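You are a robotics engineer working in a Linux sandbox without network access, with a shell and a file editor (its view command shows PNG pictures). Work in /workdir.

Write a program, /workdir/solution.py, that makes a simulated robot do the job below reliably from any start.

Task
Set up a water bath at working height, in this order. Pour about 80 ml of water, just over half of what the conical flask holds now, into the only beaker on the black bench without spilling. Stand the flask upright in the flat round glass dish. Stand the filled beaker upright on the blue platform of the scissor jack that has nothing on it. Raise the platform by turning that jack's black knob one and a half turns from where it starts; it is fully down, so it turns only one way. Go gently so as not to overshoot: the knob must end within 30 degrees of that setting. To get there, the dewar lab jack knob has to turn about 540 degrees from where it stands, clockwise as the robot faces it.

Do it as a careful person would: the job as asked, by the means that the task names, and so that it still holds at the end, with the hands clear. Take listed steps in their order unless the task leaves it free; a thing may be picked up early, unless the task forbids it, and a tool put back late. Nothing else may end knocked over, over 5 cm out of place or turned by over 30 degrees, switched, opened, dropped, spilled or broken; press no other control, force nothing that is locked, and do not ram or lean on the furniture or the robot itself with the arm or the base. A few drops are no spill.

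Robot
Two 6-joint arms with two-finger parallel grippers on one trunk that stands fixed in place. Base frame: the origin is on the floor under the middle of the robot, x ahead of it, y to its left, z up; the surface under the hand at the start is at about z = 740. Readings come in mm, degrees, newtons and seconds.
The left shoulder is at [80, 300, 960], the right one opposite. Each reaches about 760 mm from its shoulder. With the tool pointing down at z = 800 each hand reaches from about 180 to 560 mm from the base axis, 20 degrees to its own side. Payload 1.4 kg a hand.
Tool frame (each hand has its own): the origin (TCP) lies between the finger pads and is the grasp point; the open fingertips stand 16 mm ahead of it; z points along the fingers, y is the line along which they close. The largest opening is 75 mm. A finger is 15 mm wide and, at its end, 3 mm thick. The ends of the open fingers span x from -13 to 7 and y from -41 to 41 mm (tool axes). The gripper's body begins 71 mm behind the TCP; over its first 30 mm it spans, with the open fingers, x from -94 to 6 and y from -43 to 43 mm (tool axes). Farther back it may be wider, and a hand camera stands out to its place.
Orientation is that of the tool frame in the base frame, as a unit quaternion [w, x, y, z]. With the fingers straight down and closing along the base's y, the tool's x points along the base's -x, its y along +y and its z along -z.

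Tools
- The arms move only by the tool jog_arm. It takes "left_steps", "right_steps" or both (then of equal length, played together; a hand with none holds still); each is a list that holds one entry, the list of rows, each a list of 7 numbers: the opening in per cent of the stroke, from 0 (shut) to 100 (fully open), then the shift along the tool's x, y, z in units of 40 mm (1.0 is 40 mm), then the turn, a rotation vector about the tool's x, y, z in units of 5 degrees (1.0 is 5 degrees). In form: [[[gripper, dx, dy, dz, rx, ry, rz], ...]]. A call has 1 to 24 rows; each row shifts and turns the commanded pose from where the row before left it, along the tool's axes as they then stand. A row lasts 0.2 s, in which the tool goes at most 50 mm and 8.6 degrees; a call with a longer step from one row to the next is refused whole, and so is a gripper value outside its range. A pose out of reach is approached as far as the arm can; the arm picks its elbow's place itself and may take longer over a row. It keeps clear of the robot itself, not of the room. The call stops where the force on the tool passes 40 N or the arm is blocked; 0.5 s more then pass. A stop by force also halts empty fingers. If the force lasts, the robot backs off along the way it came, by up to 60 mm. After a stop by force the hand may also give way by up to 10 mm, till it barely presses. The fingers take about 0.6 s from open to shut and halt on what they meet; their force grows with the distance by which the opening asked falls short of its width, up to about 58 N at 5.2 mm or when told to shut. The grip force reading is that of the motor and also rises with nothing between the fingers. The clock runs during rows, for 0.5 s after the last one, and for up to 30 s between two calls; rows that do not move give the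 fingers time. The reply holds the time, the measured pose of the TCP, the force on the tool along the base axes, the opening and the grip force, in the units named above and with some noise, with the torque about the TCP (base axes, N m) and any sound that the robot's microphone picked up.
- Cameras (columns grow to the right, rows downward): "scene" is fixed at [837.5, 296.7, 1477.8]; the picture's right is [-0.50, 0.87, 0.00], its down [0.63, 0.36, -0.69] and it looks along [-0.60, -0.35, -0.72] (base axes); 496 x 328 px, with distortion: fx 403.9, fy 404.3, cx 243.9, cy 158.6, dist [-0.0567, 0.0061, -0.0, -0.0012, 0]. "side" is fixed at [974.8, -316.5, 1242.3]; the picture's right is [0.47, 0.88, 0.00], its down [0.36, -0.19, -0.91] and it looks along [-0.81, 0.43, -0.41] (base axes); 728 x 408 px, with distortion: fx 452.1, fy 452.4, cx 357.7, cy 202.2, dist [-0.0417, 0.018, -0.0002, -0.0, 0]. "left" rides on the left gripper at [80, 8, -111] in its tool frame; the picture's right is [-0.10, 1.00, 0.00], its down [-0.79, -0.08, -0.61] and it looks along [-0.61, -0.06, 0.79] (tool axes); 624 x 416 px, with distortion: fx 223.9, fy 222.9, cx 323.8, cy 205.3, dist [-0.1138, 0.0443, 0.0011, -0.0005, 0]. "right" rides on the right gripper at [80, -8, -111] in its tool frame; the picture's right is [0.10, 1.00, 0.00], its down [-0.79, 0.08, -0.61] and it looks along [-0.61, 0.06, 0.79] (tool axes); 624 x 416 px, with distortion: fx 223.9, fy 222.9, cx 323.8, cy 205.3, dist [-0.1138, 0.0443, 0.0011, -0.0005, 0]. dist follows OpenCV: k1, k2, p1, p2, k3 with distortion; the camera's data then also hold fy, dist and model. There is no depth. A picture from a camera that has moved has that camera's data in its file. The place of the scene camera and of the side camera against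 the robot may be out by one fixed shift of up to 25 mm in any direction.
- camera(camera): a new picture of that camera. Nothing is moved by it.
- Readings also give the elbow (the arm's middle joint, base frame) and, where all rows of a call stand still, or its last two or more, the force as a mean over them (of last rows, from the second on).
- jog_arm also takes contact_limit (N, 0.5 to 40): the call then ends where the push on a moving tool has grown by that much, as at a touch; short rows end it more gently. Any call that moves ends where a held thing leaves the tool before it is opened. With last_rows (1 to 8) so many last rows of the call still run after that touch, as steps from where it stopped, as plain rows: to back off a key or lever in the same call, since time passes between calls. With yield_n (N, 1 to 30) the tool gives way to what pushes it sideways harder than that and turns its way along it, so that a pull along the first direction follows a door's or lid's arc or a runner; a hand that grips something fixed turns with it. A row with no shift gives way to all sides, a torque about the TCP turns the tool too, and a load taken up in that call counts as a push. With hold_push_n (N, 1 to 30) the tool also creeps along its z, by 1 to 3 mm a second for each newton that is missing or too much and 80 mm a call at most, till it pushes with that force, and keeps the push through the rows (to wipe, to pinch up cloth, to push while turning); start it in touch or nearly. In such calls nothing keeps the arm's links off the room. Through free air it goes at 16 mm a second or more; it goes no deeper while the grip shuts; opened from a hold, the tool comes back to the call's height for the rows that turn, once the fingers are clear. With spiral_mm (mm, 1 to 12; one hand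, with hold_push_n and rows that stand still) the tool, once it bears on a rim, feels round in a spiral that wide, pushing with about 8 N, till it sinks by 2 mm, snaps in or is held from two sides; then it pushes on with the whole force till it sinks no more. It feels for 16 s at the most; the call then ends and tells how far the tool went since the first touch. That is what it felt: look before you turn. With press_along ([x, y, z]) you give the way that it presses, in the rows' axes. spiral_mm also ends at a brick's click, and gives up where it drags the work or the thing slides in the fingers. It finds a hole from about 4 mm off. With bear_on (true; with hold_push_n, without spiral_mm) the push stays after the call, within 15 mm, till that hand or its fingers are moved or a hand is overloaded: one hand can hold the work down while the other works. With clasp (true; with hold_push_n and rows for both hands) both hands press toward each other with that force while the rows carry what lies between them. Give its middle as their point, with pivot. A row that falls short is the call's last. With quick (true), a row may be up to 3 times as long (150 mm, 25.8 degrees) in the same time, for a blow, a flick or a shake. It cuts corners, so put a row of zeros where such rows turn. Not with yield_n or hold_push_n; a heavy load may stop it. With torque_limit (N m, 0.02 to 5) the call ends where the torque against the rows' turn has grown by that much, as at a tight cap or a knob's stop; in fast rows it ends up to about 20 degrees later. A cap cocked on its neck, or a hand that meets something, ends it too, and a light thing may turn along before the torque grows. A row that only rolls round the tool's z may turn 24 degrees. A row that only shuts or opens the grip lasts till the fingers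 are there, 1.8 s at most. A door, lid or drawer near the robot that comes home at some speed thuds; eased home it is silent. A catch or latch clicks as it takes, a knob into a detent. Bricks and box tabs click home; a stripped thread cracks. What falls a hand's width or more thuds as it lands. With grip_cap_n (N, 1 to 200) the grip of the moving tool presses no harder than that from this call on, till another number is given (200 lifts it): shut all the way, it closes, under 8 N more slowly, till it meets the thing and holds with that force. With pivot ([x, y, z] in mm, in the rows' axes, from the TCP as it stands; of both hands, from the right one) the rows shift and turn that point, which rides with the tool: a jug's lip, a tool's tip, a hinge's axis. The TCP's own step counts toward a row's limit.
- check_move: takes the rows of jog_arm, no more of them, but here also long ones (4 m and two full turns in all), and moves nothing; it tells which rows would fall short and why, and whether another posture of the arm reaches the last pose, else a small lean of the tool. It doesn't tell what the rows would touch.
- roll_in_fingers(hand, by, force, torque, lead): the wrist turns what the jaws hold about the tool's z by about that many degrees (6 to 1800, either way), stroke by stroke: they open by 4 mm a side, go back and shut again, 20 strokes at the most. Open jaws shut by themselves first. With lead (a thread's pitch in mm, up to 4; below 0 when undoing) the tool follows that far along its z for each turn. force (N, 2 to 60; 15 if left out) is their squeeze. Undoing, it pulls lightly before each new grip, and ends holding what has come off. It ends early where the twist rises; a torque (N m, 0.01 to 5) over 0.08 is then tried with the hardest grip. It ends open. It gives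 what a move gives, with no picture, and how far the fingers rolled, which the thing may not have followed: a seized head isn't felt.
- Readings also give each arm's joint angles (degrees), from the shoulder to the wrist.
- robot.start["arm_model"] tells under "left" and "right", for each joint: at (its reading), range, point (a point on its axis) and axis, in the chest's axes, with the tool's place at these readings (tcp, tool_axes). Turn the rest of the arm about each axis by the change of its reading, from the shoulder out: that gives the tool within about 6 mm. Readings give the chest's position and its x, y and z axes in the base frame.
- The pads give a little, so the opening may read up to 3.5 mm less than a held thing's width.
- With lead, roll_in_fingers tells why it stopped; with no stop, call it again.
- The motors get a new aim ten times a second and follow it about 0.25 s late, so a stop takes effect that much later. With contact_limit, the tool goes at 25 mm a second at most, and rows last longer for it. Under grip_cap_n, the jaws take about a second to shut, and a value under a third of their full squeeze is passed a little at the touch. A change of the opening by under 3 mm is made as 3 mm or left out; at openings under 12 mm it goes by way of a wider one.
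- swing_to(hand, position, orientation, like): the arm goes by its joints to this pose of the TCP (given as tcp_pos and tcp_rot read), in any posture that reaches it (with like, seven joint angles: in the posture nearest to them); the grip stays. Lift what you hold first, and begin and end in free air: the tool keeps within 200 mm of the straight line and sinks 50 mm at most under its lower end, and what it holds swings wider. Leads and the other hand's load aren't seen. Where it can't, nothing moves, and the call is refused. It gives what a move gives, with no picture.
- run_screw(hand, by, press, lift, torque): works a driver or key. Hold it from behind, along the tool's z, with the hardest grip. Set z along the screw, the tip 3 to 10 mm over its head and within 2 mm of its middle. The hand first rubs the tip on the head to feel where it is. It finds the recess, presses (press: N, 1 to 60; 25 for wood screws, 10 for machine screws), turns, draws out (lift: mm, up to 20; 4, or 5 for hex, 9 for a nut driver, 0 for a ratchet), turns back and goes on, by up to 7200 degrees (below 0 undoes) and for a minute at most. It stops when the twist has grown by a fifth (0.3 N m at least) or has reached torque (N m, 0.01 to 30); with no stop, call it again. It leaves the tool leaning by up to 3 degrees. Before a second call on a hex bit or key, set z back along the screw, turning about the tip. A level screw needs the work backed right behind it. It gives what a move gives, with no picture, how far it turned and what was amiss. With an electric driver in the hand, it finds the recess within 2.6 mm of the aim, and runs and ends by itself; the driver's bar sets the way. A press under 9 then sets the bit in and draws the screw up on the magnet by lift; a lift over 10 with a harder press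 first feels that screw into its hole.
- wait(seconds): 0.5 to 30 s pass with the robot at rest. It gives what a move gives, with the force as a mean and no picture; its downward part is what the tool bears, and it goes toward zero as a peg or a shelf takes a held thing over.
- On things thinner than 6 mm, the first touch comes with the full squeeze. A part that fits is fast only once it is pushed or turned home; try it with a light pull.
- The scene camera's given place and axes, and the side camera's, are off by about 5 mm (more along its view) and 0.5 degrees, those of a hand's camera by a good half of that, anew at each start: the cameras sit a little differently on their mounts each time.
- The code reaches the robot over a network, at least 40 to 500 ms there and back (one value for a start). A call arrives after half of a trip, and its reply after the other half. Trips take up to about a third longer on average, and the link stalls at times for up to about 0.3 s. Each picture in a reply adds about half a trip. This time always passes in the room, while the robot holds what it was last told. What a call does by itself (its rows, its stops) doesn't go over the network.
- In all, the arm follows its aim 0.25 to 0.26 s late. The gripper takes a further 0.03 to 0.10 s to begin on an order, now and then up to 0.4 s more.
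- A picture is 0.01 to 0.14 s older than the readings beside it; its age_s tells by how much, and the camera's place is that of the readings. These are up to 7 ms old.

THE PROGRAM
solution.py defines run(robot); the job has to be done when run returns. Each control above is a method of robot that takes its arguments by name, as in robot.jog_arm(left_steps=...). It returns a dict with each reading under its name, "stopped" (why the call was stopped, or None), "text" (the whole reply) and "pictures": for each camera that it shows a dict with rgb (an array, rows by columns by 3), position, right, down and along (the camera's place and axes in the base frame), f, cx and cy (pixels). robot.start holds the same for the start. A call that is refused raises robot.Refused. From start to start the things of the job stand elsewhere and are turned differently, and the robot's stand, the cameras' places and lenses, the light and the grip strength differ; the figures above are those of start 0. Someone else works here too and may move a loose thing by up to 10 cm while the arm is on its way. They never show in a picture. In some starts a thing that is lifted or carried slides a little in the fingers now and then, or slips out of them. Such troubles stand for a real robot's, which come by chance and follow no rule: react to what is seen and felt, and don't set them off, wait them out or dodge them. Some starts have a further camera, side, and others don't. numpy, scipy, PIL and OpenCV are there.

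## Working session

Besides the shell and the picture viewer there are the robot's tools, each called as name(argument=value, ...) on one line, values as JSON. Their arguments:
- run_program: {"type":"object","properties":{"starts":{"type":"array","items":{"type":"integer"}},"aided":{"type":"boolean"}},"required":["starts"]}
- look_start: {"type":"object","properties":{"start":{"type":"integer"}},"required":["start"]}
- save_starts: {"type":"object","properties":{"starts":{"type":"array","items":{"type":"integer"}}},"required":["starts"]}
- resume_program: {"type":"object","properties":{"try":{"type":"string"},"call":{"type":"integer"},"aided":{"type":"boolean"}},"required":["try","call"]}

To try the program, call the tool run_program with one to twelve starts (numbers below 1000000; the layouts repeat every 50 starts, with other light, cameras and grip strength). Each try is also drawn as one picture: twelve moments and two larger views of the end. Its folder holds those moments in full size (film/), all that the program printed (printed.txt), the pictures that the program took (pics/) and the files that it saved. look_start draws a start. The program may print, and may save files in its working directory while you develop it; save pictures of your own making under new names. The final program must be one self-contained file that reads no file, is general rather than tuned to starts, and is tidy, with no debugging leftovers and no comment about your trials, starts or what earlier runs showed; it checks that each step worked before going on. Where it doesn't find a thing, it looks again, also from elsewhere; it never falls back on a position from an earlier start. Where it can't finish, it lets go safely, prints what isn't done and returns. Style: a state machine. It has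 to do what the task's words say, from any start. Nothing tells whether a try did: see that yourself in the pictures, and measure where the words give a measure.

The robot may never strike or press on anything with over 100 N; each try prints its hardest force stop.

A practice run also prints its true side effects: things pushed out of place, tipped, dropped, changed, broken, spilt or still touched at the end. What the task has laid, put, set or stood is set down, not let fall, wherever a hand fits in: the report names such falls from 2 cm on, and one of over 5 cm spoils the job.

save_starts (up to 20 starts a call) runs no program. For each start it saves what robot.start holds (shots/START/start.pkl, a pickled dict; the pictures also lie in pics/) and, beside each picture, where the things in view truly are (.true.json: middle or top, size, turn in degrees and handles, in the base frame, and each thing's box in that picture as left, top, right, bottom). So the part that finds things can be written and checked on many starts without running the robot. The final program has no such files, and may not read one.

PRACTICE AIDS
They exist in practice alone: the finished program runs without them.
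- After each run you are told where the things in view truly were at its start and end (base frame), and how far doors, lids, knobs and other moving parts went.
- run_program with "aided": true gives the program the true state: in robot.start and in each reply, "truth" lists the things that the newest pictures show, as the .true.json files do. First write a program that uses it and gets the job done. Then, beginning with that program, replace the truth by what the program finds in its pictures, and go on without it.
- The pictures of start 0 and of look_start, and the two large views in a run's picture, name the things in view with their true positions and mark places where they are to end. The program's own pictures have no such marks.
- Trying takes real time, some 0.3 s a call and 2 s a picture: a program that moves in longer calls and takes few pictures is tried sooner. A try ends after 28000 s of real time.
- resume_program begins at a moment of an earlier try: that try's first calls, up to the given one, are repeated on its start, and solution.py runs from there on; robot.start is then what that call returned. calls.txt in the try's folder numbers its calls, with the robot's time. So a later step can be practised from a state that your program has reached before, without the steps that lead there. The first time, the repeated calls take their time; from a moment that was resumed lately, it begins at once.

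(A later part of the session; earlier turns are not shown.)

run_program(starts=[260,261,262,263,264,265,266,267,268,269])

```text
start 260: the program ran to its end; ended at 636 s after 476 calls; force stops 0; side effects: none; picture: runs/086_start260/film.png
truly, at the start (base frame, mm): conical flask middle [530.0, -182.0, 812.0], turned 4.0 degrees; lab beaker middle [350.0, 230.0, 787.0], turned 177.0 degrees; petri dish middle [421.0, -315.0, 747.0], turned -117.0 degrees; dewar lab jack top top [530.0, 0.0, 796.0], turned -90.0 degrees; dewar lab jack knob middle [433.0, 0.0, 768.0], turned to -0.0 degrees (shut 0.0, open 5040.0); lid middle [590.0, 360.0, 829.0], turned -90.0 degrees; silica sand jar middle [590.0, 360.0, 786.0], turned -90.0 degrees; wiping cloth middle [407.0, 478.0, 741.0], its own corners [[284.0, 604.0, 741.0], [280.0, 365.0, 741.0], [521.0, 358.0, 741.0], [526.0, 597.0, 741.0]], 100% lying open; soapy water tray middle [578.0, -400.0, 761.0], turned -90.0 degrees; lid middle [590.0, 440.0, 829.0], turned -90.0 degrees; silica gel jar middle [590.0, 440.0, 786.0], turned -90.0 degrees; front organiser lid middle [697.0, 277.0, 896.0], turned to -0.0 degrees (shut 0.0, open 100.0); lab thermometer middle [310.0, -550.0, 745.0], turned -90.0 degrees; dewar lab jack thrust collar middle [440.0, 0.0, 768.0], slid to -0.0 (shut -2.0, open 70.0); marker pen middle [380.0, -600.0, 749.0], turned -90.0 degrees; dewar lab jack upper inner arm middle [498.0, 0.0, 779.0], turned to -0.0 degrees (shut -2.0, open 62.0)
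truly, at the end (base frame, mm): conical flask middle [423.0, -313.0, 824.0], turned -13.0 degrees; lab beaker middle [529.0, 0.0, 857.0], turned -152.0 degrees; petri dish middle [424.0, -313.0, 747.0], turned -123.0 degrees; dewar lab jack top top [528.0, 0.0, 809.0], turned -90.0 degrees; dewar lab jack knob middle [432.0, 0.0, 775.0], turned to 539.3 degrees (shut 0.0, open 5040.0); lid middle [590.0, 360.0, 829.0], turned -90.0 degrees; lid middle [590.0, 440.0, 829.0], turned -90.0 degrees; front organiser lid middle [697.0, 277.0, 896.0], turned to -0.0 degrees (shut 0.0, open 100.0); silica sand jar middle [590.0, 360.0, 786.0], turned -90.0 degrees; soapy water tray middle [578.0, -400.0, 761.0], turned -90.0 degrees; silica gel jar middle [590.0, 440.0, 786.0], turned -90.0 degrees; wiping cloth middle [407.0, 478.0, 741.0], its own corners [[284.0, 604.0, 741.0], [280.0, 365.0, 741.0], [521.0, 358.0, 741.0], [526.0, 597.0, 741.0]], 100% lying open; slit foam collar middle [765.0, -386.0, 907.0]; foam pad middle [762.0, -384.0, 882.0]; second organiser lid middle [754.0, 277.0, 896.0], turned to -0.0 degrees (shut 0.0, open 100.0); lab thermometer middle [310.0, -550.0, 745.0], turned -90.0 degrees
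truly, parts that move: dewar lab jack knob turns from 0 (shut) to 5040 (open) degrees: -0 at the start, -0 to 539.3 on the way, 539.3 at the end; front organiser lid turns from 0 (shut) to 100 (open) degrees: -0 at the start, -0 to -0 on the way, -0 at the end; dewar lab jack thrust collar slides from -2 (shut) to 70 (open) mm: -0 at the start, -0 to 6.8 on the way, 6.8 at the end; dewar lab jack upper inner arm turns from -2 (shut) to 62 (open) degrees: -0 at the start, -0 to 4.8 on the way, 4.8 at the end; second organiser lid turns from 0 (shut) to 100 (open) degrees: -0 at the start, -0 to -0 on the way, -0 at the end; dewar lab jack platform slides from 0 (shut) to 126 (open) mm: -0 at the start, -0 to 13.5 on the way, 13.5 at the end; dewar lab jack lower inner arm turns from -2 (shut) to 62 (open) degrees: -0 at the start, -0 to 2.4 on the way, 2.4 at the end; dewar lab jack upper outer arm turns from -2 (shut) to 62 (open) degrees: -0 at the start, -0 to 4.8 on the way, 4.8 at the end

start 261: the program ran to its end; ended at 856 s after 501 calls; force stops 0; side effects: none; picture: runs/086_start261/film.png
truly, at the start (base frame, mm): conical flask middle [535.0, -201.0, 812.0], turned 41.0 degrees; lab beaker middle [408.0, 217.0, 787.0], turned 102.0 degrees; petri dish middle [374.0, -307.0, 747.0], turned 119.0 degrees; dewar lab jack top top [480.0, 0.0, 796.0], turned -90.0 degrees; dewar lab jack knob middle [383.0, 0.0, 768.0], turned to -0.0 degrees (shut 0.0, open 5040.0); lid middle [540.0, 360.0, 829.0], turned -90.0 degrees; silica sand jar middle [540.0, 360.0, 786.0], turned -90.0 degrees; lid middle [540.0, 440.0, 829.0], turned -90.0 degrees; soapy water tray middle [528.0, -400.0, 761.0], turned -90.0 degrees; silica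 gel jar middle [540.0, 440.0, 786.0], turned -90.0 degrees; wiping cloth middle [357.0, 478.0, 741.0], its own corners [[234.0, 604.0, 741.0], [230.0, 365.0, 741.0], [471.0, 358.0, 741.0], [476.0, 597.0, 741.0]], 100% lying open; front organiser lid middle [647.0, 277.0, 896.0], turned to -0.0 degrees (shut 0.0, open 100.0); second organiser lid middle [704.0, 277.0, 896.0], turned to -0.0 degrees (shut 0.0, open 100.0); ultrasonic cleaner start key middle [704.0, -293.0, 815.0], slid to -0.0 (shut 0.0, open 2.0); lab thermometer middle [260.0, -550.0, 745.0], turned -90.0 degrees; foam pad middle [712.0, -384.0, 882.0]
truly, at the end (base frame, mm): conical flask middle [376.0, -309.0, 824.0], turned 34.0 degrees; lab beaker middle [479.0, -3.0, 857.0], turned 106.0 degrees; petri dish middle [376.0, -309.0, 747.0], turned 118.0 degrees; dewar lab jack top top [479.0, 0.0, 809.0], turned -90.0 degrees; dewar lab jack knob middle [383.0, 0.0, 775.0], turned to 538.3 degrees (shut 0.0, open 5040.0); lid middle [540.0, 360.0, 829.0], turned -90.0 degrees; lid middle [540.0, 440.0, 829.0], turned -90.0 degrees; front organiser lid middle [647.0, 277.0, 896.0], turned to -0.0 degrees (shut 0.0, open 100.0); silica sand jar middle [540.0, 360.0, 786.0], turned -90.0 degrees; silica gel jar middle [540.0, 440.0, 786.0], turned -90.0 degrees; soapy water tray middle [528.0, -400.0, 761.0], turned -90.0 degrees; slit foam collar middle [715.0, -386.0, 907.0]; second organiser lid middle [704.0, 277.0, 896.0], turned to -0.0 degrees (shut 0.0, open 100.0); foam pad middle [712.0, -384.0, 882.0]; ultrasonic cleaner lid middle [712.0, -396.0, 867.0], turned to -0.0 degrees (shut 0.0, open 100.0); wiping cloth middle [357.0, 478.0, 741.0], its own corners [[234.0, 604.0, 741.0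], [230.0, 365.0, 741.0], [471.0, 358.0, 741.0], [476.0, 597.0, 741.0]], 100% lying open
truly, parts that move: dewar lab jack knob turns from 0 (shut) to 5040 (open) degrees: -0 at the start, -0 to 538.3 on the way, 538.3 at the end; front organiser lid turns from 0 (shut) to 100 (open) degrees: -0 at the start, -0 to -0 on the way, -0 at the end; second organiser lid turns from 0 (shut) to 100 (open) degrees: -0 at the start, -0 to -0 on the way, -0 at the end; ultrasonic cleaner start key slides from 0 (shut) to 2 (open) mm: -0 at the start, -0 to -0 on the way, -0 at the end; dewar lab jack platform slides from 0 (shut) to 126 (open) mm: -0 at the start, -0 to 13.5 on the way, 13.5 at the end; dewar lab jack thrust collar slides from -2 (shut) to 70 (open) mm: -0 at the start, -0 to 6.8 on the way, 6.8 at the end; dewar lab jack lower inner arm turns from -2 (shut) to 62 (open) degrees: -0 at the start, -0 to 2.4 on the way, 2.4 at the end; dewar lab jack upper outer arm turns from -2 (shut) to 62 (open) degrees: -0 at the start, -0 to 4.8 on the way, 4.8 at the end

start 262: the program ran to its end; ended at 747 s after 467 calls; force stops 0; side effects: none; picture: runs/086_start262/film.png
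truly, at the start (base frame, mm): conical flask middle [566.0, -171.0, 812.0], turned -86.0 degrees; lab beaker middle [342.0, 174.0, 787.0], turned -22.0 degrees; petri dish middle [452.0, -189.0, 747.0], turned 89.0 degrees; dewar lab jack top top [530.0, 0.0, 796.0], turned -90.0 degrees; dewar lab jack knob middle [433.0, 0.0, 768.0], turned to -0.0 degrees (shut 0.0, open 5040.0); lid middle [590.0, 360.0, 829.0], turned -90.0 degrees; silica sand jar middle [590.0, 360.0, 786.0], turned -90.0 degrees; wiping cloth middle [407.0, 478.0, 741.0], its own corners [[284.0, 604.0, 741.0], [280.0, 365.0, 741.0], [521.0, 358.0, 741.0], [526.0, 597.0, 741.0]], 100% lying open; soapy water tray middle [578.0, -400.0, 761.0], turned -90.0 degrees; silica gel jar middle [590.0, 440.0, 786.0], turned -90.0 degrees; front organiser lid middle [697.0, 277.0, 896.0], turned to -0.0 degrees (shut 0.0, open 100.0); lab thermometer middle [310.0, -550.0, 745.0], turned -90.0 degrees; dewar lab jack thrust collar middle [440.0, 0.0, 768.0], slid to -0.0 (shut -2.0, open 70.0); marker pen middle [380.0, -600.0, 749.0], turned -90.0 degrees; dewar lab jack lower inner arm middle [486.0, 0.0, 764.0], turned to -0.0 degrees (shut -2.0, open 62.0); dewar lab jack platform middle [530.0, 0.0, 793.0], slid to -0.0 (shut 0.0, open 126.0)
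truly, at the end (base frame, mm): conical flask middle [453.0, -190.0, 824.0], turned -86.0 degrees; lab beaker middle [527.0, -2.0, 857.0], turned -16.0 degrees; petri dish middle [453.0, -190.0, 747.0], turned 86.0 degrees; dewar lab jack top top [529.0, 0.0, 809.0], turned -90.0 degrees; dewar lab jack knob middle [433.0, 0.0, 775.0], turned to 539.6 degrees (shut 0.0, open 5040.0); lid middle [590.0, 360.0, 829.0], turned -90.0 degrees; front organiser lid middle [697.0, 277.0, 896.0], turned to -0.0 degrees (shut 0.0, open 100.0); silica sand jar middle [590.0, 360.0, 786.0], turned -90.0 degrees; wiping cloth middle [407.0, 478.0, 741.0], its own corners [[284.0, 604.0, 741.0], [280.0, 365.0, 741.0], [521.0, 358.0, 741.0], [526.0, 597.0, 741.0]], 100% lying open; soapy water tray middle [578.0, -400.0, 761.0], turned -90.0 degrees; slit foam collar middle [765.0, -386.0, 907.0]; second organiser lid middle [754.0, 277.0, 896.0], turned to -0.0 degrees (shut 0.0, open 100.0); foam pad middle [762.0, -384.0, 882.0]; lab thermometer middle [310.0, -550.0, 745.0], turned -90.0 degrees; ultrasonic cleaner lid middle [762.0, -396.0, 867.0], turned to -0.0 degrees (shut 0.0, open 100.0); marker pen middle [380.0, -600.0, 749.0], turned -90.0 degrees
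truly, parts that move: dewar lab jack knob turns from 0 (shut) to 5040 (open) degrees: -0 at the start, -0 to 539.6 on the way, 539.6 at the end; front organiser lid turns from 0 (shut) to 100 (open) degrees: -0 at the start, -0 to -0 on the way, -0 at the end; dewar lab jack thrust collar slides from -2 (shut) to 70 (open) mm: -0 at the start, -0 to 6.8 on the way, 6.8 at the end; dewar lab jack lower inner arm turns from -2 (shut) to 62 (open) degrees: -0 at the start, -0 to 2.4 on the way, 2.4 at the end; dewar lab jack platform slides from 0 (shut) to 126 (open) mm: -0 at the start, -0 to 13.5 on the way, 13.5 at the end; second organiser lid turns from 0 (shut) to 100 (open) degrees: -0 at the start, -0 to -0 on the way, -0 at the end; dewar lab jack upper outer arm turns from -2 (shut) to 62 (open) degrees: -0 at the start, -0 to 4.8 on the way, 4.8 at the end; dewar lab jack lower outer arm turns from -2 (shut) to 62 (open) degrees: -0 at the start, -0 to 4.8 on the way, 4.8 at the end

start 263: the program ran to its end; ended at 741 s after 502 calls; force stops 0; side effects: none; picture: runs/086_start263/film.png
truly, at the start (base frame, mm): conical flask middle [586.0, -129.0, 812.0], turned 77.0 degrees; lab beaker middle [493.0, 279.0, 787.0], turned -26.0 degrees; petri dish middle [455.0, -320.0, 747.0], turned -112.0 degrees; dewar lab jack top top [580.0, 50.0, 796.0], turned -90.0 degrees; dewar lab jack knob middle [483.0, 50.0, 768.0], turned to -0.0 degrees (shut 0.0, open 5040.0); lab thermometer middle [360.0, -500.0, 745.0], turned -90.0 degrees; soapy water tray middle [628.0, -350.0, 761.0], turned -90.0 degrees; lid middle [640.0, 410.0, 829.0], turned -90.0 degrees; wiping cloth middle [457.0, 528.0, 741.0], its own corners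 [[334.0, 654.0, 741.0], [330.0, 415.0, 741.0], [571.0, 408.0, 741.0], [576.0, 647.0, 741.0]], 100% lying open; marker pen middle [430.0, -550.0, 749.0], turned -90.0 degrees; silica sand jar middle [640.0, 410.0, 786.0], turned -90.0 degrees; dewar lab jack thrust collar middle [490.0, 50.0, 768.0], slid to -0.0 (shut -2.0, open 70.0); lid middle [640.0, 490.0, 829.0], turned -90.0 degrees; dewar lab jack lower inner arm middle [536.0, 50.0, 764.0], turned to -0.0 degrees (shut -2.0, open 62.0); dewar lab jack upper inner arm middle [548.0, 50.0, 779.0], turned to -0.0 degrees (shut -2.0, open 62.0); dewar lab jack platform middle [580.0, 50.0, 793.0], slid to -0.0 (shut 0.0, open 126.0)
truly, at the end (base frame, mm): conical flask middle [456.0, -320.0, 824.0], turned 56.0 degrees; lab beaker middle [580.0, 49.0, 857.0], turned -48.0 degrees; petri dish middle [456.0, -320.0, 747.0], turned -114.0 degrees; dewar lab jack top top [583.0, 50.0, 809.0], turned -90.0 degrees; dewar lab jack knob middle [487.0, 49.0, 775.0], turned to 538.9 degrees (shut 0.0, open 5040.0); lid middle [640.0, 410.0, 829.0], turned -90.0 degrees; lid middle [640.0, 490.0, 829.0], turned -90.0 degrees; lab thermometer middle [360.0, -500.0, 745.0], turned -90.0 degrees; front organiser lid middle [747.0, 327.0, 896.0], turned to -0.0 degrees (shut 0.0, open 100.0); silica sand jar middle [640.0, 410.0, 786.0], turned -90.0 degrees; soapy water tray middle [628.0, -350.0, 761.0], turned -90.0 degrees; marker pen middle [430.0, -550.0, 749.0], turned -90.0 degrees; wiping cloth middle [457.0, 528.0, 741.0], its own corners [[334.0, 654.0, 741.0], [330.0, 415.0, 741.0], [571.0, 408.0, 741.0], [576.0, 647.0, 741.0]], 100% lying open; silica gel jar middle [640.0, 490.0, 786.0], turned -90.0 degrees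; second organiser lid middle [804.0, 327.0, 896.0], turned to -0.0 degrees (shut 0.0, open 100.0); slit foam collar middle [815.0, -336.0, 907.0]
truly, parts that move: dewar lab jack knob turns from 0 (shut) to 5040 (open) degrees: -0 at the start, -0 to 538.9 on the way, 538.9 at the end; dewar lab jack thrust collar slides from -2 (shut) to 70 (open) mm: -0 at the start, -0 to 6.8 on the way, 6.8 at the end; dewar lab jack lower inner arm turns from -2 (shut) to 62 (open) degrees: -0 at the start, -0 to 2.4 on the way, 2.4 at the end; dewar lab jack upper inner arm turns from -2 (shut) to 62 (open) degrees: -0 at the start, -0 to 4.8 on the way, 4.8 at the end; dewar lab jack platform slides from 0 (shut) to 126 (open) mm: -0 at the start, -0 to 13.5 on the way, 13.5 at the end; dewar lab jack upper outer arm turns from -2 (shut) to 62 (open) degrees: -0 at the start, -0 to 4.8 on the way, 4.8 at the end; dewar lab jack lower outer arm turns from -2 (shut) to 62 (open) degrees: -0 at the start, -0 to 4.8 on the way, 4.8 at the end; front organiser lid turns from 0 (shut) to 100 (open) degrees: -0 at the start, -0 to -0 on the way, -0 at the end

start 264: the program ran to its end; ended at 710 s after 525 calls; force stops 0; side effects: none; picture: runs/086_start264/film.png
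truly, at the start (base frame, mm): conical flask middle [611.0, -181.0, 812.0], turned 119.0 degrees; lab beaker middle [377.0, 164.0, 787.0], turned -134.0 degrees; petri dish middle [421.0, -295.0, 747.0], turned -109.0 degrees; dewar lab jack top top [580.0, 0.0, 796.0], turned -90.0 degrees; dewar lab jack knob middle [483.0, 0.0, 768.0], turned to -0.0 degrees (shut 0.0, open 5040.0); wiping cloth middle [457.0, 478.0, 741.0], its own corners [[334.0, 604.0, 741.0], [330.0, 365.0, 741.0], [571.0, 358.0, 741.0], [576.0, 597.0, 741.0]], 100% lying open; lid middle [640.0, 360.0, 829.0], turned -90.0 degrees; silica sand jar middle [640.0, 360.0, 786.0], turned -90.0 degrees; lid middle [640.0, 440.0, 829.0], turned -90.0 degrees; soapy water tray middle [628.0, -400.0, 761.0], turned -90.0 degrees; lab thermometer middle [360.0, -550.0, 745.0], turned -90.0 degrees; silica gel jar middle [640.0, 440.0, 786.0], turned -90.0 degrees; dewar lab jack thrust collar middle [490.0, 0.0, 768.0], slid to -0.0 (shut -2.0, open 70.0); marker pen middle [430.0, -600.0, 749.0], turned -90.0 degrees; front organiser lid middle [747.0, 277.0, 896.0], turned to -0.0 degrees (shut 0.0, open 100.0); dewar lab jack lower inner arm middle [536.0, 0.0, 764.0], turned to -0.0 degrees (shut -2.0, open 62.0)
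truly, at the end (base frame, mm): conical flask middle [422.0, -297.0, 824.0], turned 104.0 degrees; lab beaker middle [579.0, -2.0, 857.0], turned -100.0 degrees; petri dish middle [422.0, -297.0, 747.0], turned -111.0 degrees; dewar lab jack top top [580.0, 0.0, 809.0], turned -90.0 degrees; dewar lab jack knob middle [484.0, 0.0, 775.0], turned to 539.4 degrees (shut 0.0, open 5040.0); lid middle [640.0, 360.0, 829.0], turned -90.0 degrees; wiping cloth middle [457.0, 478.0, 741.0], its own corners [[334.0, 604.0, 741.0], [330.0, 365.0, 741.0], [571.0, 358.0, 741.0], [576.0, 597.0, 741.0]], 100% lying open; silica sand jar middle [640.0, 360.0, 786.0], turned -90.0 degrees; front organiser lid middle [747.0, 277.0, 896.0], turned to -0.0 degrees (shut 0.0, open 100.0); soapy water tray middle [628.0, -400.0, 761.0], turned -90.0 degrees; lab thermometer middle [360.0, -550.0, 745.0], turned -90.0 degrees; marker pen middle [430.0, -600.0, 749.0], turned -90.0 degrees; slit foam collar middle [815.0, -386.0, 907.0]; second organiser lid middle [804.0, 277.0, 896.0], turned to -0.0 degrees (shut 0.0, open 100.0); foam pad middle [812.0, -384.0, 882.0]
truly, parts that move: dewar lab jack knob turns from 0 (shut) to 5040 (open) degrees: -0 at the start, -0 to 539.4 on the way, 539.4 at the end; dewar lab jack thrust collar slides from -2 (shut) to 70 (open) mm: -0 at the start, -0 to 6.8 on the way, 6.8 at the end; front organiser lid turns from 0 (shut) to 100 (open) degrees: -0 at the start, -0 to -0 on the way, -0 at the end; dewar lab jack lower inner arm turns from -2 (shut) to 62 (open) degrees: -0 at the start, -0 to 2.4 on the way, 2.4 at the end; dewar lab jack upper inner arm turns from -2 (shut) to 62 (open) degrees: -0 at the start, -0 to 4.8 on the way,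 4.8 at the end; dewar lab jack platform slides from 0 (shut) to 126 (open) mm: -0 at the start, -0 to 13.5 on the way, 13.5 at the end; dewar lab jack upper outer arm turns from -2 (shut) to 62 (open) degrees: -0 at the start, -0 to 4.8 on the way, 4.8 at the end; dewar lab jack lower outer arm turns from -2 (shut) to 62 (open) degrees: -0 at the start, -0 to 4.8 on the way, 4.8 at the end
Trouble: the right arm was stopped: stopped in row 3 (right hand): the held thing left the tool; the commanded pose is now the measured one

start 265: the program ran to its end; ended at 690 s after 515 calls; force stops 0; side effects: none; picture: runs/086_start265/film.png
truly, at the start (base frame, mm): conical flask middle [408.0, -220.0, 812.0], turned -138.0 degrees; lab beaker middle [610.0, 271.0, 787.0], turned 134.0 degrees; petri dish middle [293.0, -148.0, 747.0], turned -29.0 degrees; dewar lab jack top top [587.0, -21.0, 796.0], turned -135.0 degrees; dewar lab jack knob middle [518.0, 47.0, 768.0], turned to -0.0 degrees (shut 0.0, open 5040.0); soapy water tray middle [338.0, -338.0, 761.0], turned -135.0 degrees; foam pad middle [480.0, -457.0, 882.0]; ultrasonic cleaner start key middle [538.0, -386.0, 815.0], slid to -0.0 (shut 0.0, open 2.0); slit foam collar middle [480.0, -461.0, 907.0]; ultrasonic cleaner lid middle [471.0, -465.0, 867.0], turned to -0.0 degrees (shut 0.0, open 100.0); ultrasonic cleaner middle [479.0, -470.0, 802.0], turned -136.0 degrees; spare lead plug middle [584.0, -383.0, 748.0], turned -135.0 degrees; method sheet middle [664.0, -304.0, 740.0], its own corners [[639.0, -149.0, 740.0], [509.0, -276.0, 740.0], [688.0, -460.0, 740.0], [818.0, -333.0, 740.0]], 100% lying open; measuring jug middle [205.0, -559.0, 812.0], turned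 -115.0 degrees; steel ferrule middle [709.0, -359.0, 744.0], turned -135.0 degrees; dewar lab jack upper outer arm middle [609.0, -44.0, 779.0], turned to -0.0 degrees (shut -2.0, open 62.0)
truly, at the end (base frame, mm): conical flask middle [296.0, -150.0, 824.0], turned -136.0 degrees; lab beaker middle [592.0, -28.0, 857.0], turned 104.0 degrees; petri dish middle [297.0, -150.0, 747.0], turned -30.0 degrees; dewar lab jack top top [588.0, -23.0, 810.0], turned -135.0 degrees; dewar lab jack knob middle [520.0, 46.0, 775.0], turned to 543.1 degrees (shut 0.0, open 5040.0); slit foam collar middle [480.0, -461.0, 907.0]; foam pad middle [480.0, -457.0, 882.0]; ultrasonic cleaner lid middle [471.0, -465.0, 867.0], turned to -0.0 degrees (shut 0.0, open 100.0); ultrasonic cleaner start key middle [538.0, -386.0, 815.0], slid to -0.0 (shut 0.0, open 2.0); ultrasonic cleaner middle [479.0, -470.0, 802.0], turned -136.0 degrees; soapy water tray middle [338.0, -338.0, 761.0], turned -135.0 degrees; lower rod holder bolt middle [627.0, -628.0, 1075.0], turned to 0.0 degrees (shut 0.0, open 360.0); lower rod holder middle [601.0, -654.0, 1078.0], slid to 0.0 (shut 0.0, open 170.0); spare lead plug middle [584.0, -383.0, 748.0], turned -135.0 degrees; measuring jug middle [205.0, -559.0, 812.0], turned -115.0 degrees; method sheet middle [664.0, -304.0, 740.0], its own corners [[639.0, -149.0, 740.0], [509.0, -276.0, 740.0], [688.0, -460.0, 740.0], [818.0, -333.0, 740.0]], 100% lying open
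truly, parts that move: dewar lab jack knob turns from 0 (shut) to 5040 (open) degrees: -0 at the start, -0 to 543.1 on the way, 543.1 at the end; ultrasonic cleaner start key slides from 0 (shut) to 2 (open) mm: -0 at the start, -0 to -0 on the way, -0 at the end; ultrasonic cleaner lid turns from 0 (shut) to 100 (open) degrees: -0 at the start, -0 to -0 on the way, -0 at the end; dewar lab jack upper outer arm turns from -2 (shut) to 62 (open) degrees: -0 at the start, -0 to 4.9 on the way, 4.9 at the end; dewar lab jack platform slides from 0 (shut) to 126 (open) mm: -0 at the start, -0 to 13.6 on the way, 13.6 at the end; dewar lab jack upper inner arm turns from -2 (shut) to 62 (open) degrees: -0 at the start, -0 to 4.9 on the way, 4.9 at the end; dewar lab jack lower inner arm turns from -2 (shut) to 62 (open) degrees: -0 at the start, -0 to 2.4 on the way, 2.4 at the end; dewar lab jack lower outer arm turns from -2 (shut) to 62 (open) degrees: -0 at the start, -0 to 4.9 on the way, 4.9 at the end

start 266: the program ran to its end; ended at 640 s after 462 calls; force stops 0; side effects: none; picture: runs/086_start266/film.png
truly, at the start (base frame, mm): conical flask middle [645.0, -257.0, 812.0], turned 83.0 degrees; lab beaker middle [485.0, 166.0, 787.0], turned 25.0 degrees; petri dish middle [432.0, -437.0, 747.0], turned -78.0 degrees; dewar lab jack top top [580.0, -50.0, 796.0], turned -90.0 degrees; dewar lab jack knob middle [483.0, -50.0, 768.0], turned to -0.0 degrees (shut 0.0, open 5040.0); wiping cloth middle [457.0, 428.0, 741.0], its own corners [[334.0, 554.0, 741.0], [330.0, 315.0, 741.0], [571.0, 308.0, 741.0], [576.0, 547.0, 741.0]], 100% lying open; lid middle [640.0, 310.0, 829.0], turned -90.0 degrees; lid middle [640.0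, 390.0, 829.0], turned -90.0 degrees; silica sand jar middle [640.0, 310.0, 786.0], turned -90.0 degrees; silica gel jar middle [640.0, 390.0, 786.0], turned -90.0 degrees; dewar lab jack thrust collar middle [490.0, -50.0, 768.0], slid to -0.0 (shut -2.0, open 70.0); soapy water tray middle [628.0, -450.0, 761.0], turned -90.0 degrees; dewar lab jack lower inner arm middle [536.0, -50.0, 764.0], turned to -0.0 degrees (shut -2.0, open 62.0); dewar lab jack upper inner arm middle [548.0, -50.0, 779.0], turned to -0.0 degrees (shut -2.0, open 62.0); dewar lab jack platform middle [580.0, -50.0, 793.0], slid to -0.0 (shut 0.0, open 126.0); lab thermometer middle [360.0, -600.0, 745.0], turned -90.0 degrees
truly, at the end (base frame, mm): conical flask middle [435.0, -437.0, 824.0], turned 56.0 degrees; lab beaker middle [579.0, -53.0, 857.0], turned 14.0 degrees; petri dish middle [435.0, -436.0, 747.0], turned -79.0 degrees; dewar lab jack top top [580.0, -50.0, 809.0], turned -90.0 degrees; dewar lab jack knob middle [484.0, -50.0, 775.0], turned to 538.4 degrees (shut 0.0, open 5040.0); lid middle [640.0, 390.0, 829.0], turned -90.0 degrees; lid middle [640.0, 310.0, 829.0], turned -90.0 degrees; wiping cloth middle [457.0, 428.0, 741.0], its own corners [[334.0, 554.0, 741.0], [330.0, 315.0, 741.0], [571.0, 308.0, 741.0], [576.0, 547.0, 741.0]], 100% lying open; silica gel jar middle [640.0, 390.0, 786.0], turned -90.0 degrees; silica sand jar middle [640.0, 310.0, 786.0], turned -90.0 degrees; front organiser lid middle [747.0, 227.0, 896.0], turned to -0.0 degrees (shut 0.0, open 100.0); soapy water tray middle [628.0, -450.0, 761.0], turned -90.0 degrees; lab thermometer middle [360.0, -600.0, 745.0], turned -90.0 degrees; dewar lab jack thrust collar middle [491.0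, -50.0, 775.0], slid to 6.8 (shut -2.0, open 70.0); dewar lab jack platform middle [580.0, -50.0, 807.0], slid to 13.5 (shut 0.0, open 126.0); dewar lab jack upper inner arm middle [549.0, -50.0, 791.0], turned to 4.8 degrees (shut -2.0, open 62.0)
truly, parts that move: dewar lab jack knob turns from 0 (shut) to 5040 (open) degrees: -0 at the start, -0 to 538.4 on the way, 538.4 at the end; dewar lab jack thrust collar slides from -2 (shut) to 70 (open) mm: -0 at the start, -0 to 6.8 on the way, 6.8 at the end; dewar lab jack lower inner arm turns from -2 (shut) to 62 (open) degrees: -0 at the start, -0 to 2.4 on the way, 2.4 at the end; dewar lab jack upper inner arm turns from -2 (shut) to 62 (open) degrees: -0 at the start, -0 to 4.8 on the way, 4.8 at the end; dewar lab jack platform slides from 0 (shut) to 126 (open) mm: -0 at the start, -0 to 13.5 on the way, 13.5 at the end; front organiser lid turns from 0 (shut) to 100 (open) degrees: -0 at the start, -0 to -0 on the way, -0 at the end; dewar lab jack upper outer arm turns from -2 (shut) to 62 (open) degrees: -0 at the start, -0 to 4.8 on the way, 4.8 at the end; dewar lab jack lower outer arm turns from -2 (shut) to 62 (open) degrees: -0 at the start, -0 to 4.8 on the way, 4.8 at the end

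start 267: the program ran to its end; ended at 661 s after 479 calls; force stops 0; side effects: none; picture: runs/086_start267/film.png
truly, at the start (base frame, mm): conical flask middle [562.0, -192.0, 812.0], turned -72.0 degrees; lab beaker middle [322.0, 186.0, 787.0], turned -136.0 degrees; petri dish middle [335.0, -267.0, 747.0], turned -9.0 degrees; dewar lab jack top top [530.0, 0.0, 796.0], turned -90.0 degrees; dewar lab jack knob middle [433.0, 0.0, 768.0], turned to -0.0 degrees (shut 0.0, open 5040.0); lid middle [590.0, 360.0, 829.0], turned -90.0 degrees; silica sand jar middle [590.0, 360.0, 786.0], turned -90.0 degrees; wiping cloth middle [407.0, 478.0, 741.0], its own corners [[284.0, 604.0, 741.0], [280.0, 365.0, 741.0], [521.0, 358.0, 741.0], [526.0, 597.0, 741.0]], 100% lying open; lid middle [590.0, 440.0, 829.0], turned -90.0 degrees; soapy water tray middle [578.0, -400.0, 761.0], turned -90.0 degrees; silica gel jar middle [590.0, 440.0, 786.0], turned -90.0 degrees; front organiser lid middle [697.0, 277.0, 896.0], turned to -0.0 degrees (shut 0.0, open 100.0); lab thermometer middle [310.0, -550.0, 745.0], turned -90.0 degrees; dewar lab jack thrust collar middle [440.0, 0.0, 768.0], slid to -0.0 (shut -2.0, open 70.0); marker pen middle [380.0, -600.0, 749.0], turned -90.0 degrees; dewar lab jack upper inner arm middle [498.0, 0.0, 779.0], turned to -0.0 degrees (shut -2.0, open 62.0)
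truly, at the end (base frame, mm): conical flask middle [339.0, -269.0, 824.0], turned -97.0 degrees; lab beaker middle [533.0, 0.0, 857.0], turned -95.0 degrees; petri dish middle [339.0, -269.0, 747.0], turned -9.0 degrees; dewar lab jack top top [529.0, 0.0, 809.0], turned -90.0 degrees; dewar lab jack knob middle [433.0, 0.0, 775.0], turned to 537.9 degrees (shut 0.0, open 5040.0); lid middle [590.0, 360.0, 829.0], turned -90.0 degrees; lid middle [590.0, 440.0, 829.0], turned -90.0 degrees; front organiser lid middle [697.0, 277.0, 896.0], turned to -0.0 degrees (shut 0.0, open 100.0); wiping cloth middle [407.0, 478.0, 741.0], its own corners [[284.0, 604.0, 741.0], [280.0, 365.0, 741.0], [521.0, 358.0, 741.0], [526.0, 597.0, 741.0]], 100% lying open; soapy water tray middle [578.0, -400.0, 761.0], turned -90.0 degrees; slit foam collar middle [765.0, -386.0, 907.0]; second organiser lid middle [754.0, 277.0, 896.0], turned to -0.0 degrees (shut 0.0, open 100.0); foam pad middle [762.0, -384.0, 882.0]; lab thermometer middle [310.0, -550.0, 745.0], turned -90.0 degrees; ultrasonic cleaner lid middle [762.0, -396.0, 867.0], turned to -0.0 degrees (shut 0.0, open 100.0); marker pen middle [380.0, -600.0, 749.0], turned -90.0 degrees
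truly, parts that move: dewar lab jack knob turns from 0 (shut) to 5040 (open) degrees: -0 at the start, -0 to 537.9 on the way, 537.9 at the end; front organiser lid turns from 0 (shut) to 100 (open) degrees: -0 at the start, -0 to -0 on the way, -0 at the end; dewar lab jack thrust collar slides from -2 (shut) to 70 (open) mm: -0 at the start, -0 to 6.8 on the way, 6.8 at the end; dewar lab jack upper inner arm turns from -2 (shut) to 62 (open) degrees: -0 at the start, -0 to 4.8 on the way, 4.8 at the end; second organiser lid turns from 0 (shut) to 100 (open) degrees: -0 at the start, -0 to -0 on the way, -0 at the end; dewar lab jack platform slides from 0 (shut) to 126 (open) mm: -0 at the start, -0 to 13.4 on the way, 13.4 at the end; dewar lab jack lower inner arm turns from -2 (shut) to 62 (open) degrees: -0 at the start, -0 to 2.4 on the way, 2.4 at the end; dewar lab jack upper outer arm turns from -2 (shut) to 62 (open) degrees: -0 at the start, -0 to 4.8 on the way, 4.8 at the end

start 268: the program ran to its end; ended at 758 s after 470 calls; force stops 0; side effects: none; picture: runs/086_start268/film.png
truly, at the start (base frame, mm): conical flask middle [646.0, -244.0, 812.0], turned -149.0 degrees; lab beaker middle [389.0, 191.0, 787.0], turned 56.0 degrees; petri dish middle [438.0, -220.0, 747.0], turned 69.0 degrees; dewar lab jack top top [580.0, -50.0, 796.0], turned -90.0 degrees; dewar lab jack knob middle [483.0, -50.0, 768.0], turned to -0.0 degrees (shut 0.0, open 5040.0); wiping cloth middle [457.0, 428.0, 741.0], its own corners [[334.0, 554.0, 741.0], [330.0, 315.0, 741.0], [571.0, 308.0, 741.0], [576.0, 547.0, 741.0]], 100% lying open; lid middle [640.0, 310.0, 829.0], turned -90.0 degrees; lid middle [640.0, 390.0,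 829.0], turned -90.0 degrees; silica sand jar middle [640.0, 310.0, 786.0], turned -90.0 degrees; silica gel jar middle [640.0, 390.0, 786.0], turned -90.0 degrees; dewar lab jack thrust collar middle [490.0, -50.0, 768.0], slid to -0.0 (shut -2.0, open 70.0); soapy water tray middle [628.0, -450.0, 761.0], turned -90.0 degrees; dewar lab jack lower inner arm middle [536.0, -50.0, 764.0], turned to -0.0 degrees (shut -2.0, open 62.0); dewar lab jack upper inner arm middle [548.0, -50.0, 779.0], turned to -0.0 degrees (shut -2.0, open 62.0); dewar lab jack platform middle [580.0, -50.0, 793.0], slid to -0.0 (shut 0.0, open 126.0); lab thermometer middle [360.0, -600.0, 745.0], turned -90.0 degrees
truly, at the end (base frame, mm): conical flask middle [440.0, -224.0, 824.0], turned -145.0 degrees; lab beaker middle [575.0, -54.0, 857.0], turned 79.0 degrees; petri dish middle [439.0, -224.0, 747.0], turned 67.0 degrees; dewar lab jack top top [578.0, -50.0, 809.0], turned -90.0 degrees; dewar lab jack knob middle [482.0, -50.0, 775.0], turned to 538.9 degrees (shut 0.0, open 5040.0); lid middle [640.0, 390.0, 829.0], turned -90.0 degrees; lid middle [640.0, 310.0, 829.0], turned -90.0 degrees; wiping cloth middle [457.0, 428.0, 741.0], its own corners [[334.0, 554.0, 741.0], [330.0, 315.0, 741.0], [571.0, 308.0, 741.0], [576.0, 547.0, 741.0]], 100% lying open; silica gel jar middle [640.0, 390.0, 786.0], turned -90.0 degrees; silica sand jar middle [640.0, 310.0, 786.0], turned -90.0 degrees; soapy water tray middle [628.0, -450.0, 761.0], turned -90.0 degrees; front organiser lid middle [747.0, 227.0, 896.0], turned to -0.0 degrees (shut 0.0, open 100.0); lab thermometer middle [360.0, -600.0, 745.0], turned -90.0 degrees; dewar lab jack thrust collar middle [489.0, -50.0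, 775.0], slid to 6.8 (shut -2.0, open 70.0); dewar lab jack upper inner arm middle [547.0, -50.0, 791.0], turned to 4.8 degrees (shut -2.0, open 62.0); dewar lab jack platform middle [578.0, -50.0, 807.0], slid to 13.5 (shut 0.0, open 126.0)
truly, parts that move: dewar lab jack knob turns from 0 (shut) to 5040 (open) degrees: -0 at the start, -0 to 538.9 on the way, 538.9 at the end; dewar lab jack thrust collar slides from -2 (shut) to 70 (open) mm: -0 at the start, -0 to 6.8 on the way, 6.8 at the end; dewar lab jack lower inner arm turns from -2 (shut) to 62 (open) degrees: -0 at the start, -0 to 2.4 on the way, 2.4 at the end; dewar lab jack upper inner arm turns from -2 (shut) to 62 (open) degrees: -0 at the start, -0 to 4.8 on the way, 4.8 at the end; dewar lab jack platform slides from 0 (shut) to 126 (open) mm: -0 at the start, -0 to 13.5 on the way, 13.5 at the end; front organiser lid turns from 0 (shut) to 100 (open) degrees: -0 at the start, -0 to -0 on the way, -0 at the end; dewar lab jack upper outer arm turns from -2 (shut) to 62 (open) degrees: -0 at the start, -0 to 4.8 on the way, 4.8 at the end; dewar lab jack lower outer arm turns from -2 (shut) to 62 (open) degrees: -0 at the start, -0 to 4.8 on the way, 4.8 at the end

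start 269: the program ran to its end; ended at 788 s after 588 calls; force stops 0; side effects: none; picture: runs/086_start269/film.png
truly, at the start (base frame, mm): conical flask middle [456.0, -299.0, 812.0], turned 32.0 degrees; lab beaker middle [644.0, 164.0, 787.0], turned -80.0 degrees; petri dish middle [340.0, -161.0, 747.0], turned 81.0 degrees; dewar lab jack top top [587.0, -163.0, 796.0], turned -135.0 degrees; dewar lab jack knob middle [518.0, -94.0, 768.0], turned to -0.0 degrees (shut 0.0, open 5040.0); soapy water tray middle [338.0, -479.0, 761.0], turned -135.0 degrees; dewar lab jack platform middle [587.0, -163.0, 793.0], slid to -0.0 (shut 0.0, open 126.0); dewar lab jack upper inner arm middle [565.0, -140.0, 779.0], turned to -0.0 degrees (shut -2.0, open 62.0); dewar lab jack lower inner arm middle [556.0, -132.0, 764.0], turned to -0.0 degrees (shut -2.0, open 62.0); dewar lab jack upper outer arm middle [609.0, -185.0, 779.0], turned to -0.0 degrees (shut -2.0, open 62.0); dewar lab jack lower outer arm middle [618.0, -193.0, 764.0], turned to -0.0 degrees (shut -2.0, open 62.0); dewar lab jack middle [587.0, -163.0, 748.0], turned -135.0 degrees; ultrasonic cleaner start key middle [538.0, -528.0, 815.0], slid to -0.0 (shut 0.0, open 2.0); foam pad middle [480.0, -599.0, 882.0]; slit foam collar middle [480.0, -602.0, 907.0]; ultrasonic cleaner lid middle [471.0, -606.0, 867.0], turned to -0.0 degrees (shut 0.0, open 100.0)
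truly, at the end (base frame, mm): conical flask middle [341.0, -157.0, 824.0], turned 63.0 degrees; lab beaker middle [573.0, -148.0, 857.0], turned -112.0 degrees; petri dish middle [342.0, -158.0, 747.0], turned 80.0 degrees; dewar lab jack top top [587.0, -163.0, 809.0], turned -135.0 degrees; dewar lab jack knob middle [519.0, -95.0, 775.0], turned to 539.1 degrees (shut 0.0, open 5040.0); slit foam collar middle [480.0, -602.0, 907.0]; foam pad middle [480.0, -599.0, 882.0]; ultrasonic cleaner lid middle [471.0, -606.0, 867.0], turned to -0.0 degrees (shut 0.0, open 100.0); ultrasonic cleaner start key middle [538.0, -528.0, 815.0], slid to -0.0 (shut 0.0, open 2.0); soapy water tray middle [338.0, -479.0, 761.0], turned -135.0 degrees; dewar lab jack platform middle [587.0, -163.0, 807.0], slid to 13.5 (shut 0.0, open 126.0); dewar lab jack upper outer arm middle [610.0, -186.0, 791.0], turned to 4.8 degrees (shut -2.0, open 62.0); dewar lab jack upper inner arm middle [565.0, -141.0, 791.0], turned to 4.8 degrees (shut -2.0, open 62.0); ultrasonic cleaner middle [479.0, -612.0, 802.0], turned -136.0 degrees; dewar lab jack lower outer arm middle [618.0, -194.0, 770.0], turned to 4.8 degrees (shut -2.0, open 62.0); dewar lab jack lower inner arm middle [557.0, -133.0, 770.0], turned to 2.4 degrees (shut -2.0, open 62.0)
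truly, parts that move: dewar lab jack knob turns from 0 (shut) to 5040 (open) degrees: -0 at the start, -0 to 539.1 on the way, 539.1 at the end; dewar lab jack platform slides from 0 (shut) to 126 (open) mm: -0 at the start, -0 to 13.5 on the way, 13.5 at the end; dewar lab jack upper inner arm turns from -2 (shut) to 62 (open) degrees: -0 at the start, -0 to 4.8 on the way, 4.8 at the end; dewar lab jack lower inner arm turns from -2 (shut) to 62 (open) degrees: -0 at the start, -0 to 2.4 on the way, 2.4 at the end; dewar lab jack upper outer arm turns from -2 (shut) to 62 (open) degrees: -0 at the start, -0 to 4.8 on the way, 4.8 at the end; dewar lab jack lower outer arm turns from -2 (shut) to 62 (open) degrees: -0 at the start, -0 to 4.8 on the way, 4.8 at the end; ultrasonic cleaner start key slides from 0 (shut) to 2 (open) mm: -0 at the start, -0 to -0 on the way, -0 at the end; ultrasonic cleaner lid turns from 0 (shut) to 100 (open) degrees: -0 at the start, -0 to -0 on the way, -0 at the end
```

```bash
cd /workdir && md5sum solution.py dev/final_e.py && python3 -m py_compile solution.py && timeout 200 python3 dev/level.py 086; ls runs | grep '^086'; grep -n "open(\|np.load\|imwrite\|imread\|pickle\|truth" solution.py; wc -l solution.py
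```

```text
6649d4ba0dc5d9ab583d91d90aebc0af  solution.py
6649d4ba0dc5d9ab583d91d90aebc0af  dev/final_e.py
start260 match 1.06 ml 83
start261 match 1.09 ml 75
start262 match 1.09 ml 80
start263 match 1.12 ml 73
start264 match 1.13 ml 85
start265 match 1.07 ml 81
start266 match 1.05 ml 76
start267 match 1.08 ml 80
start268 match 1.03 ml 80
start269 match 1.03 ml 82
086_start260
086_start261
086_start262
086_start263
086_start264
086_start265
086_start266
086_start267
086_start268
086_start269
1959 solution.py
```

View /workdir/runs/086_start264/film.png

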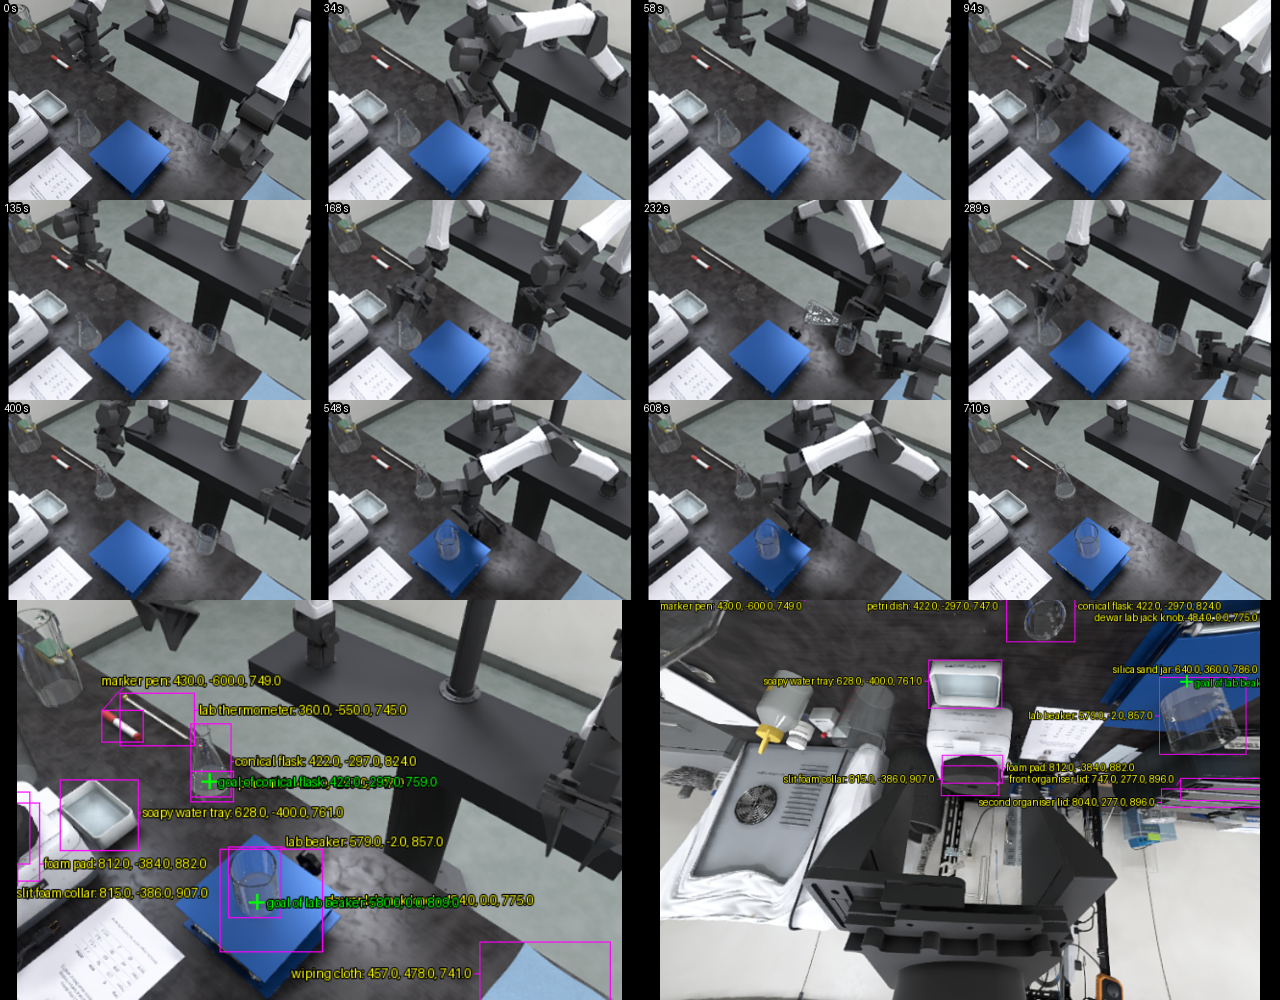

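```bash
cd /workdir && ls runs/086_start264; ls runs | grep '_start9$'; for d in runs/086_start*; do echo "== $d"; grep -i -n "slip\|slid\|not done\|again\|lost" $d/printed.txt | head -5; tail -n 2 $d/printed.txt; done; ls runs | sed 's/_start.*//' | uniq -c | tail -n 14
```

```text
calls.txt
film
film.png
pics
printed.txt
solution.py
008_start9
009_start9
010_start9
017_start9
019_start9
== runs/086_start260
== runs/086_start261
== runs/086_start262
== runs/086_start263
== runs/086_start264
Trouble: the right arm was stopped: stopped in row 3 (right hand): the held thing left the tool; the commanded pose is now the measured one
== runs/086_start265
== runs/086_start266
== runs/086_start267
== runs/086_start268
== runs/086_start269
      1 073
      1 074
      1 075
     12 076
      1 077
      1 078
     12 079
      1 080
      1 081
      1 082
      1 083
     12 084
      1 085
     10 086
```

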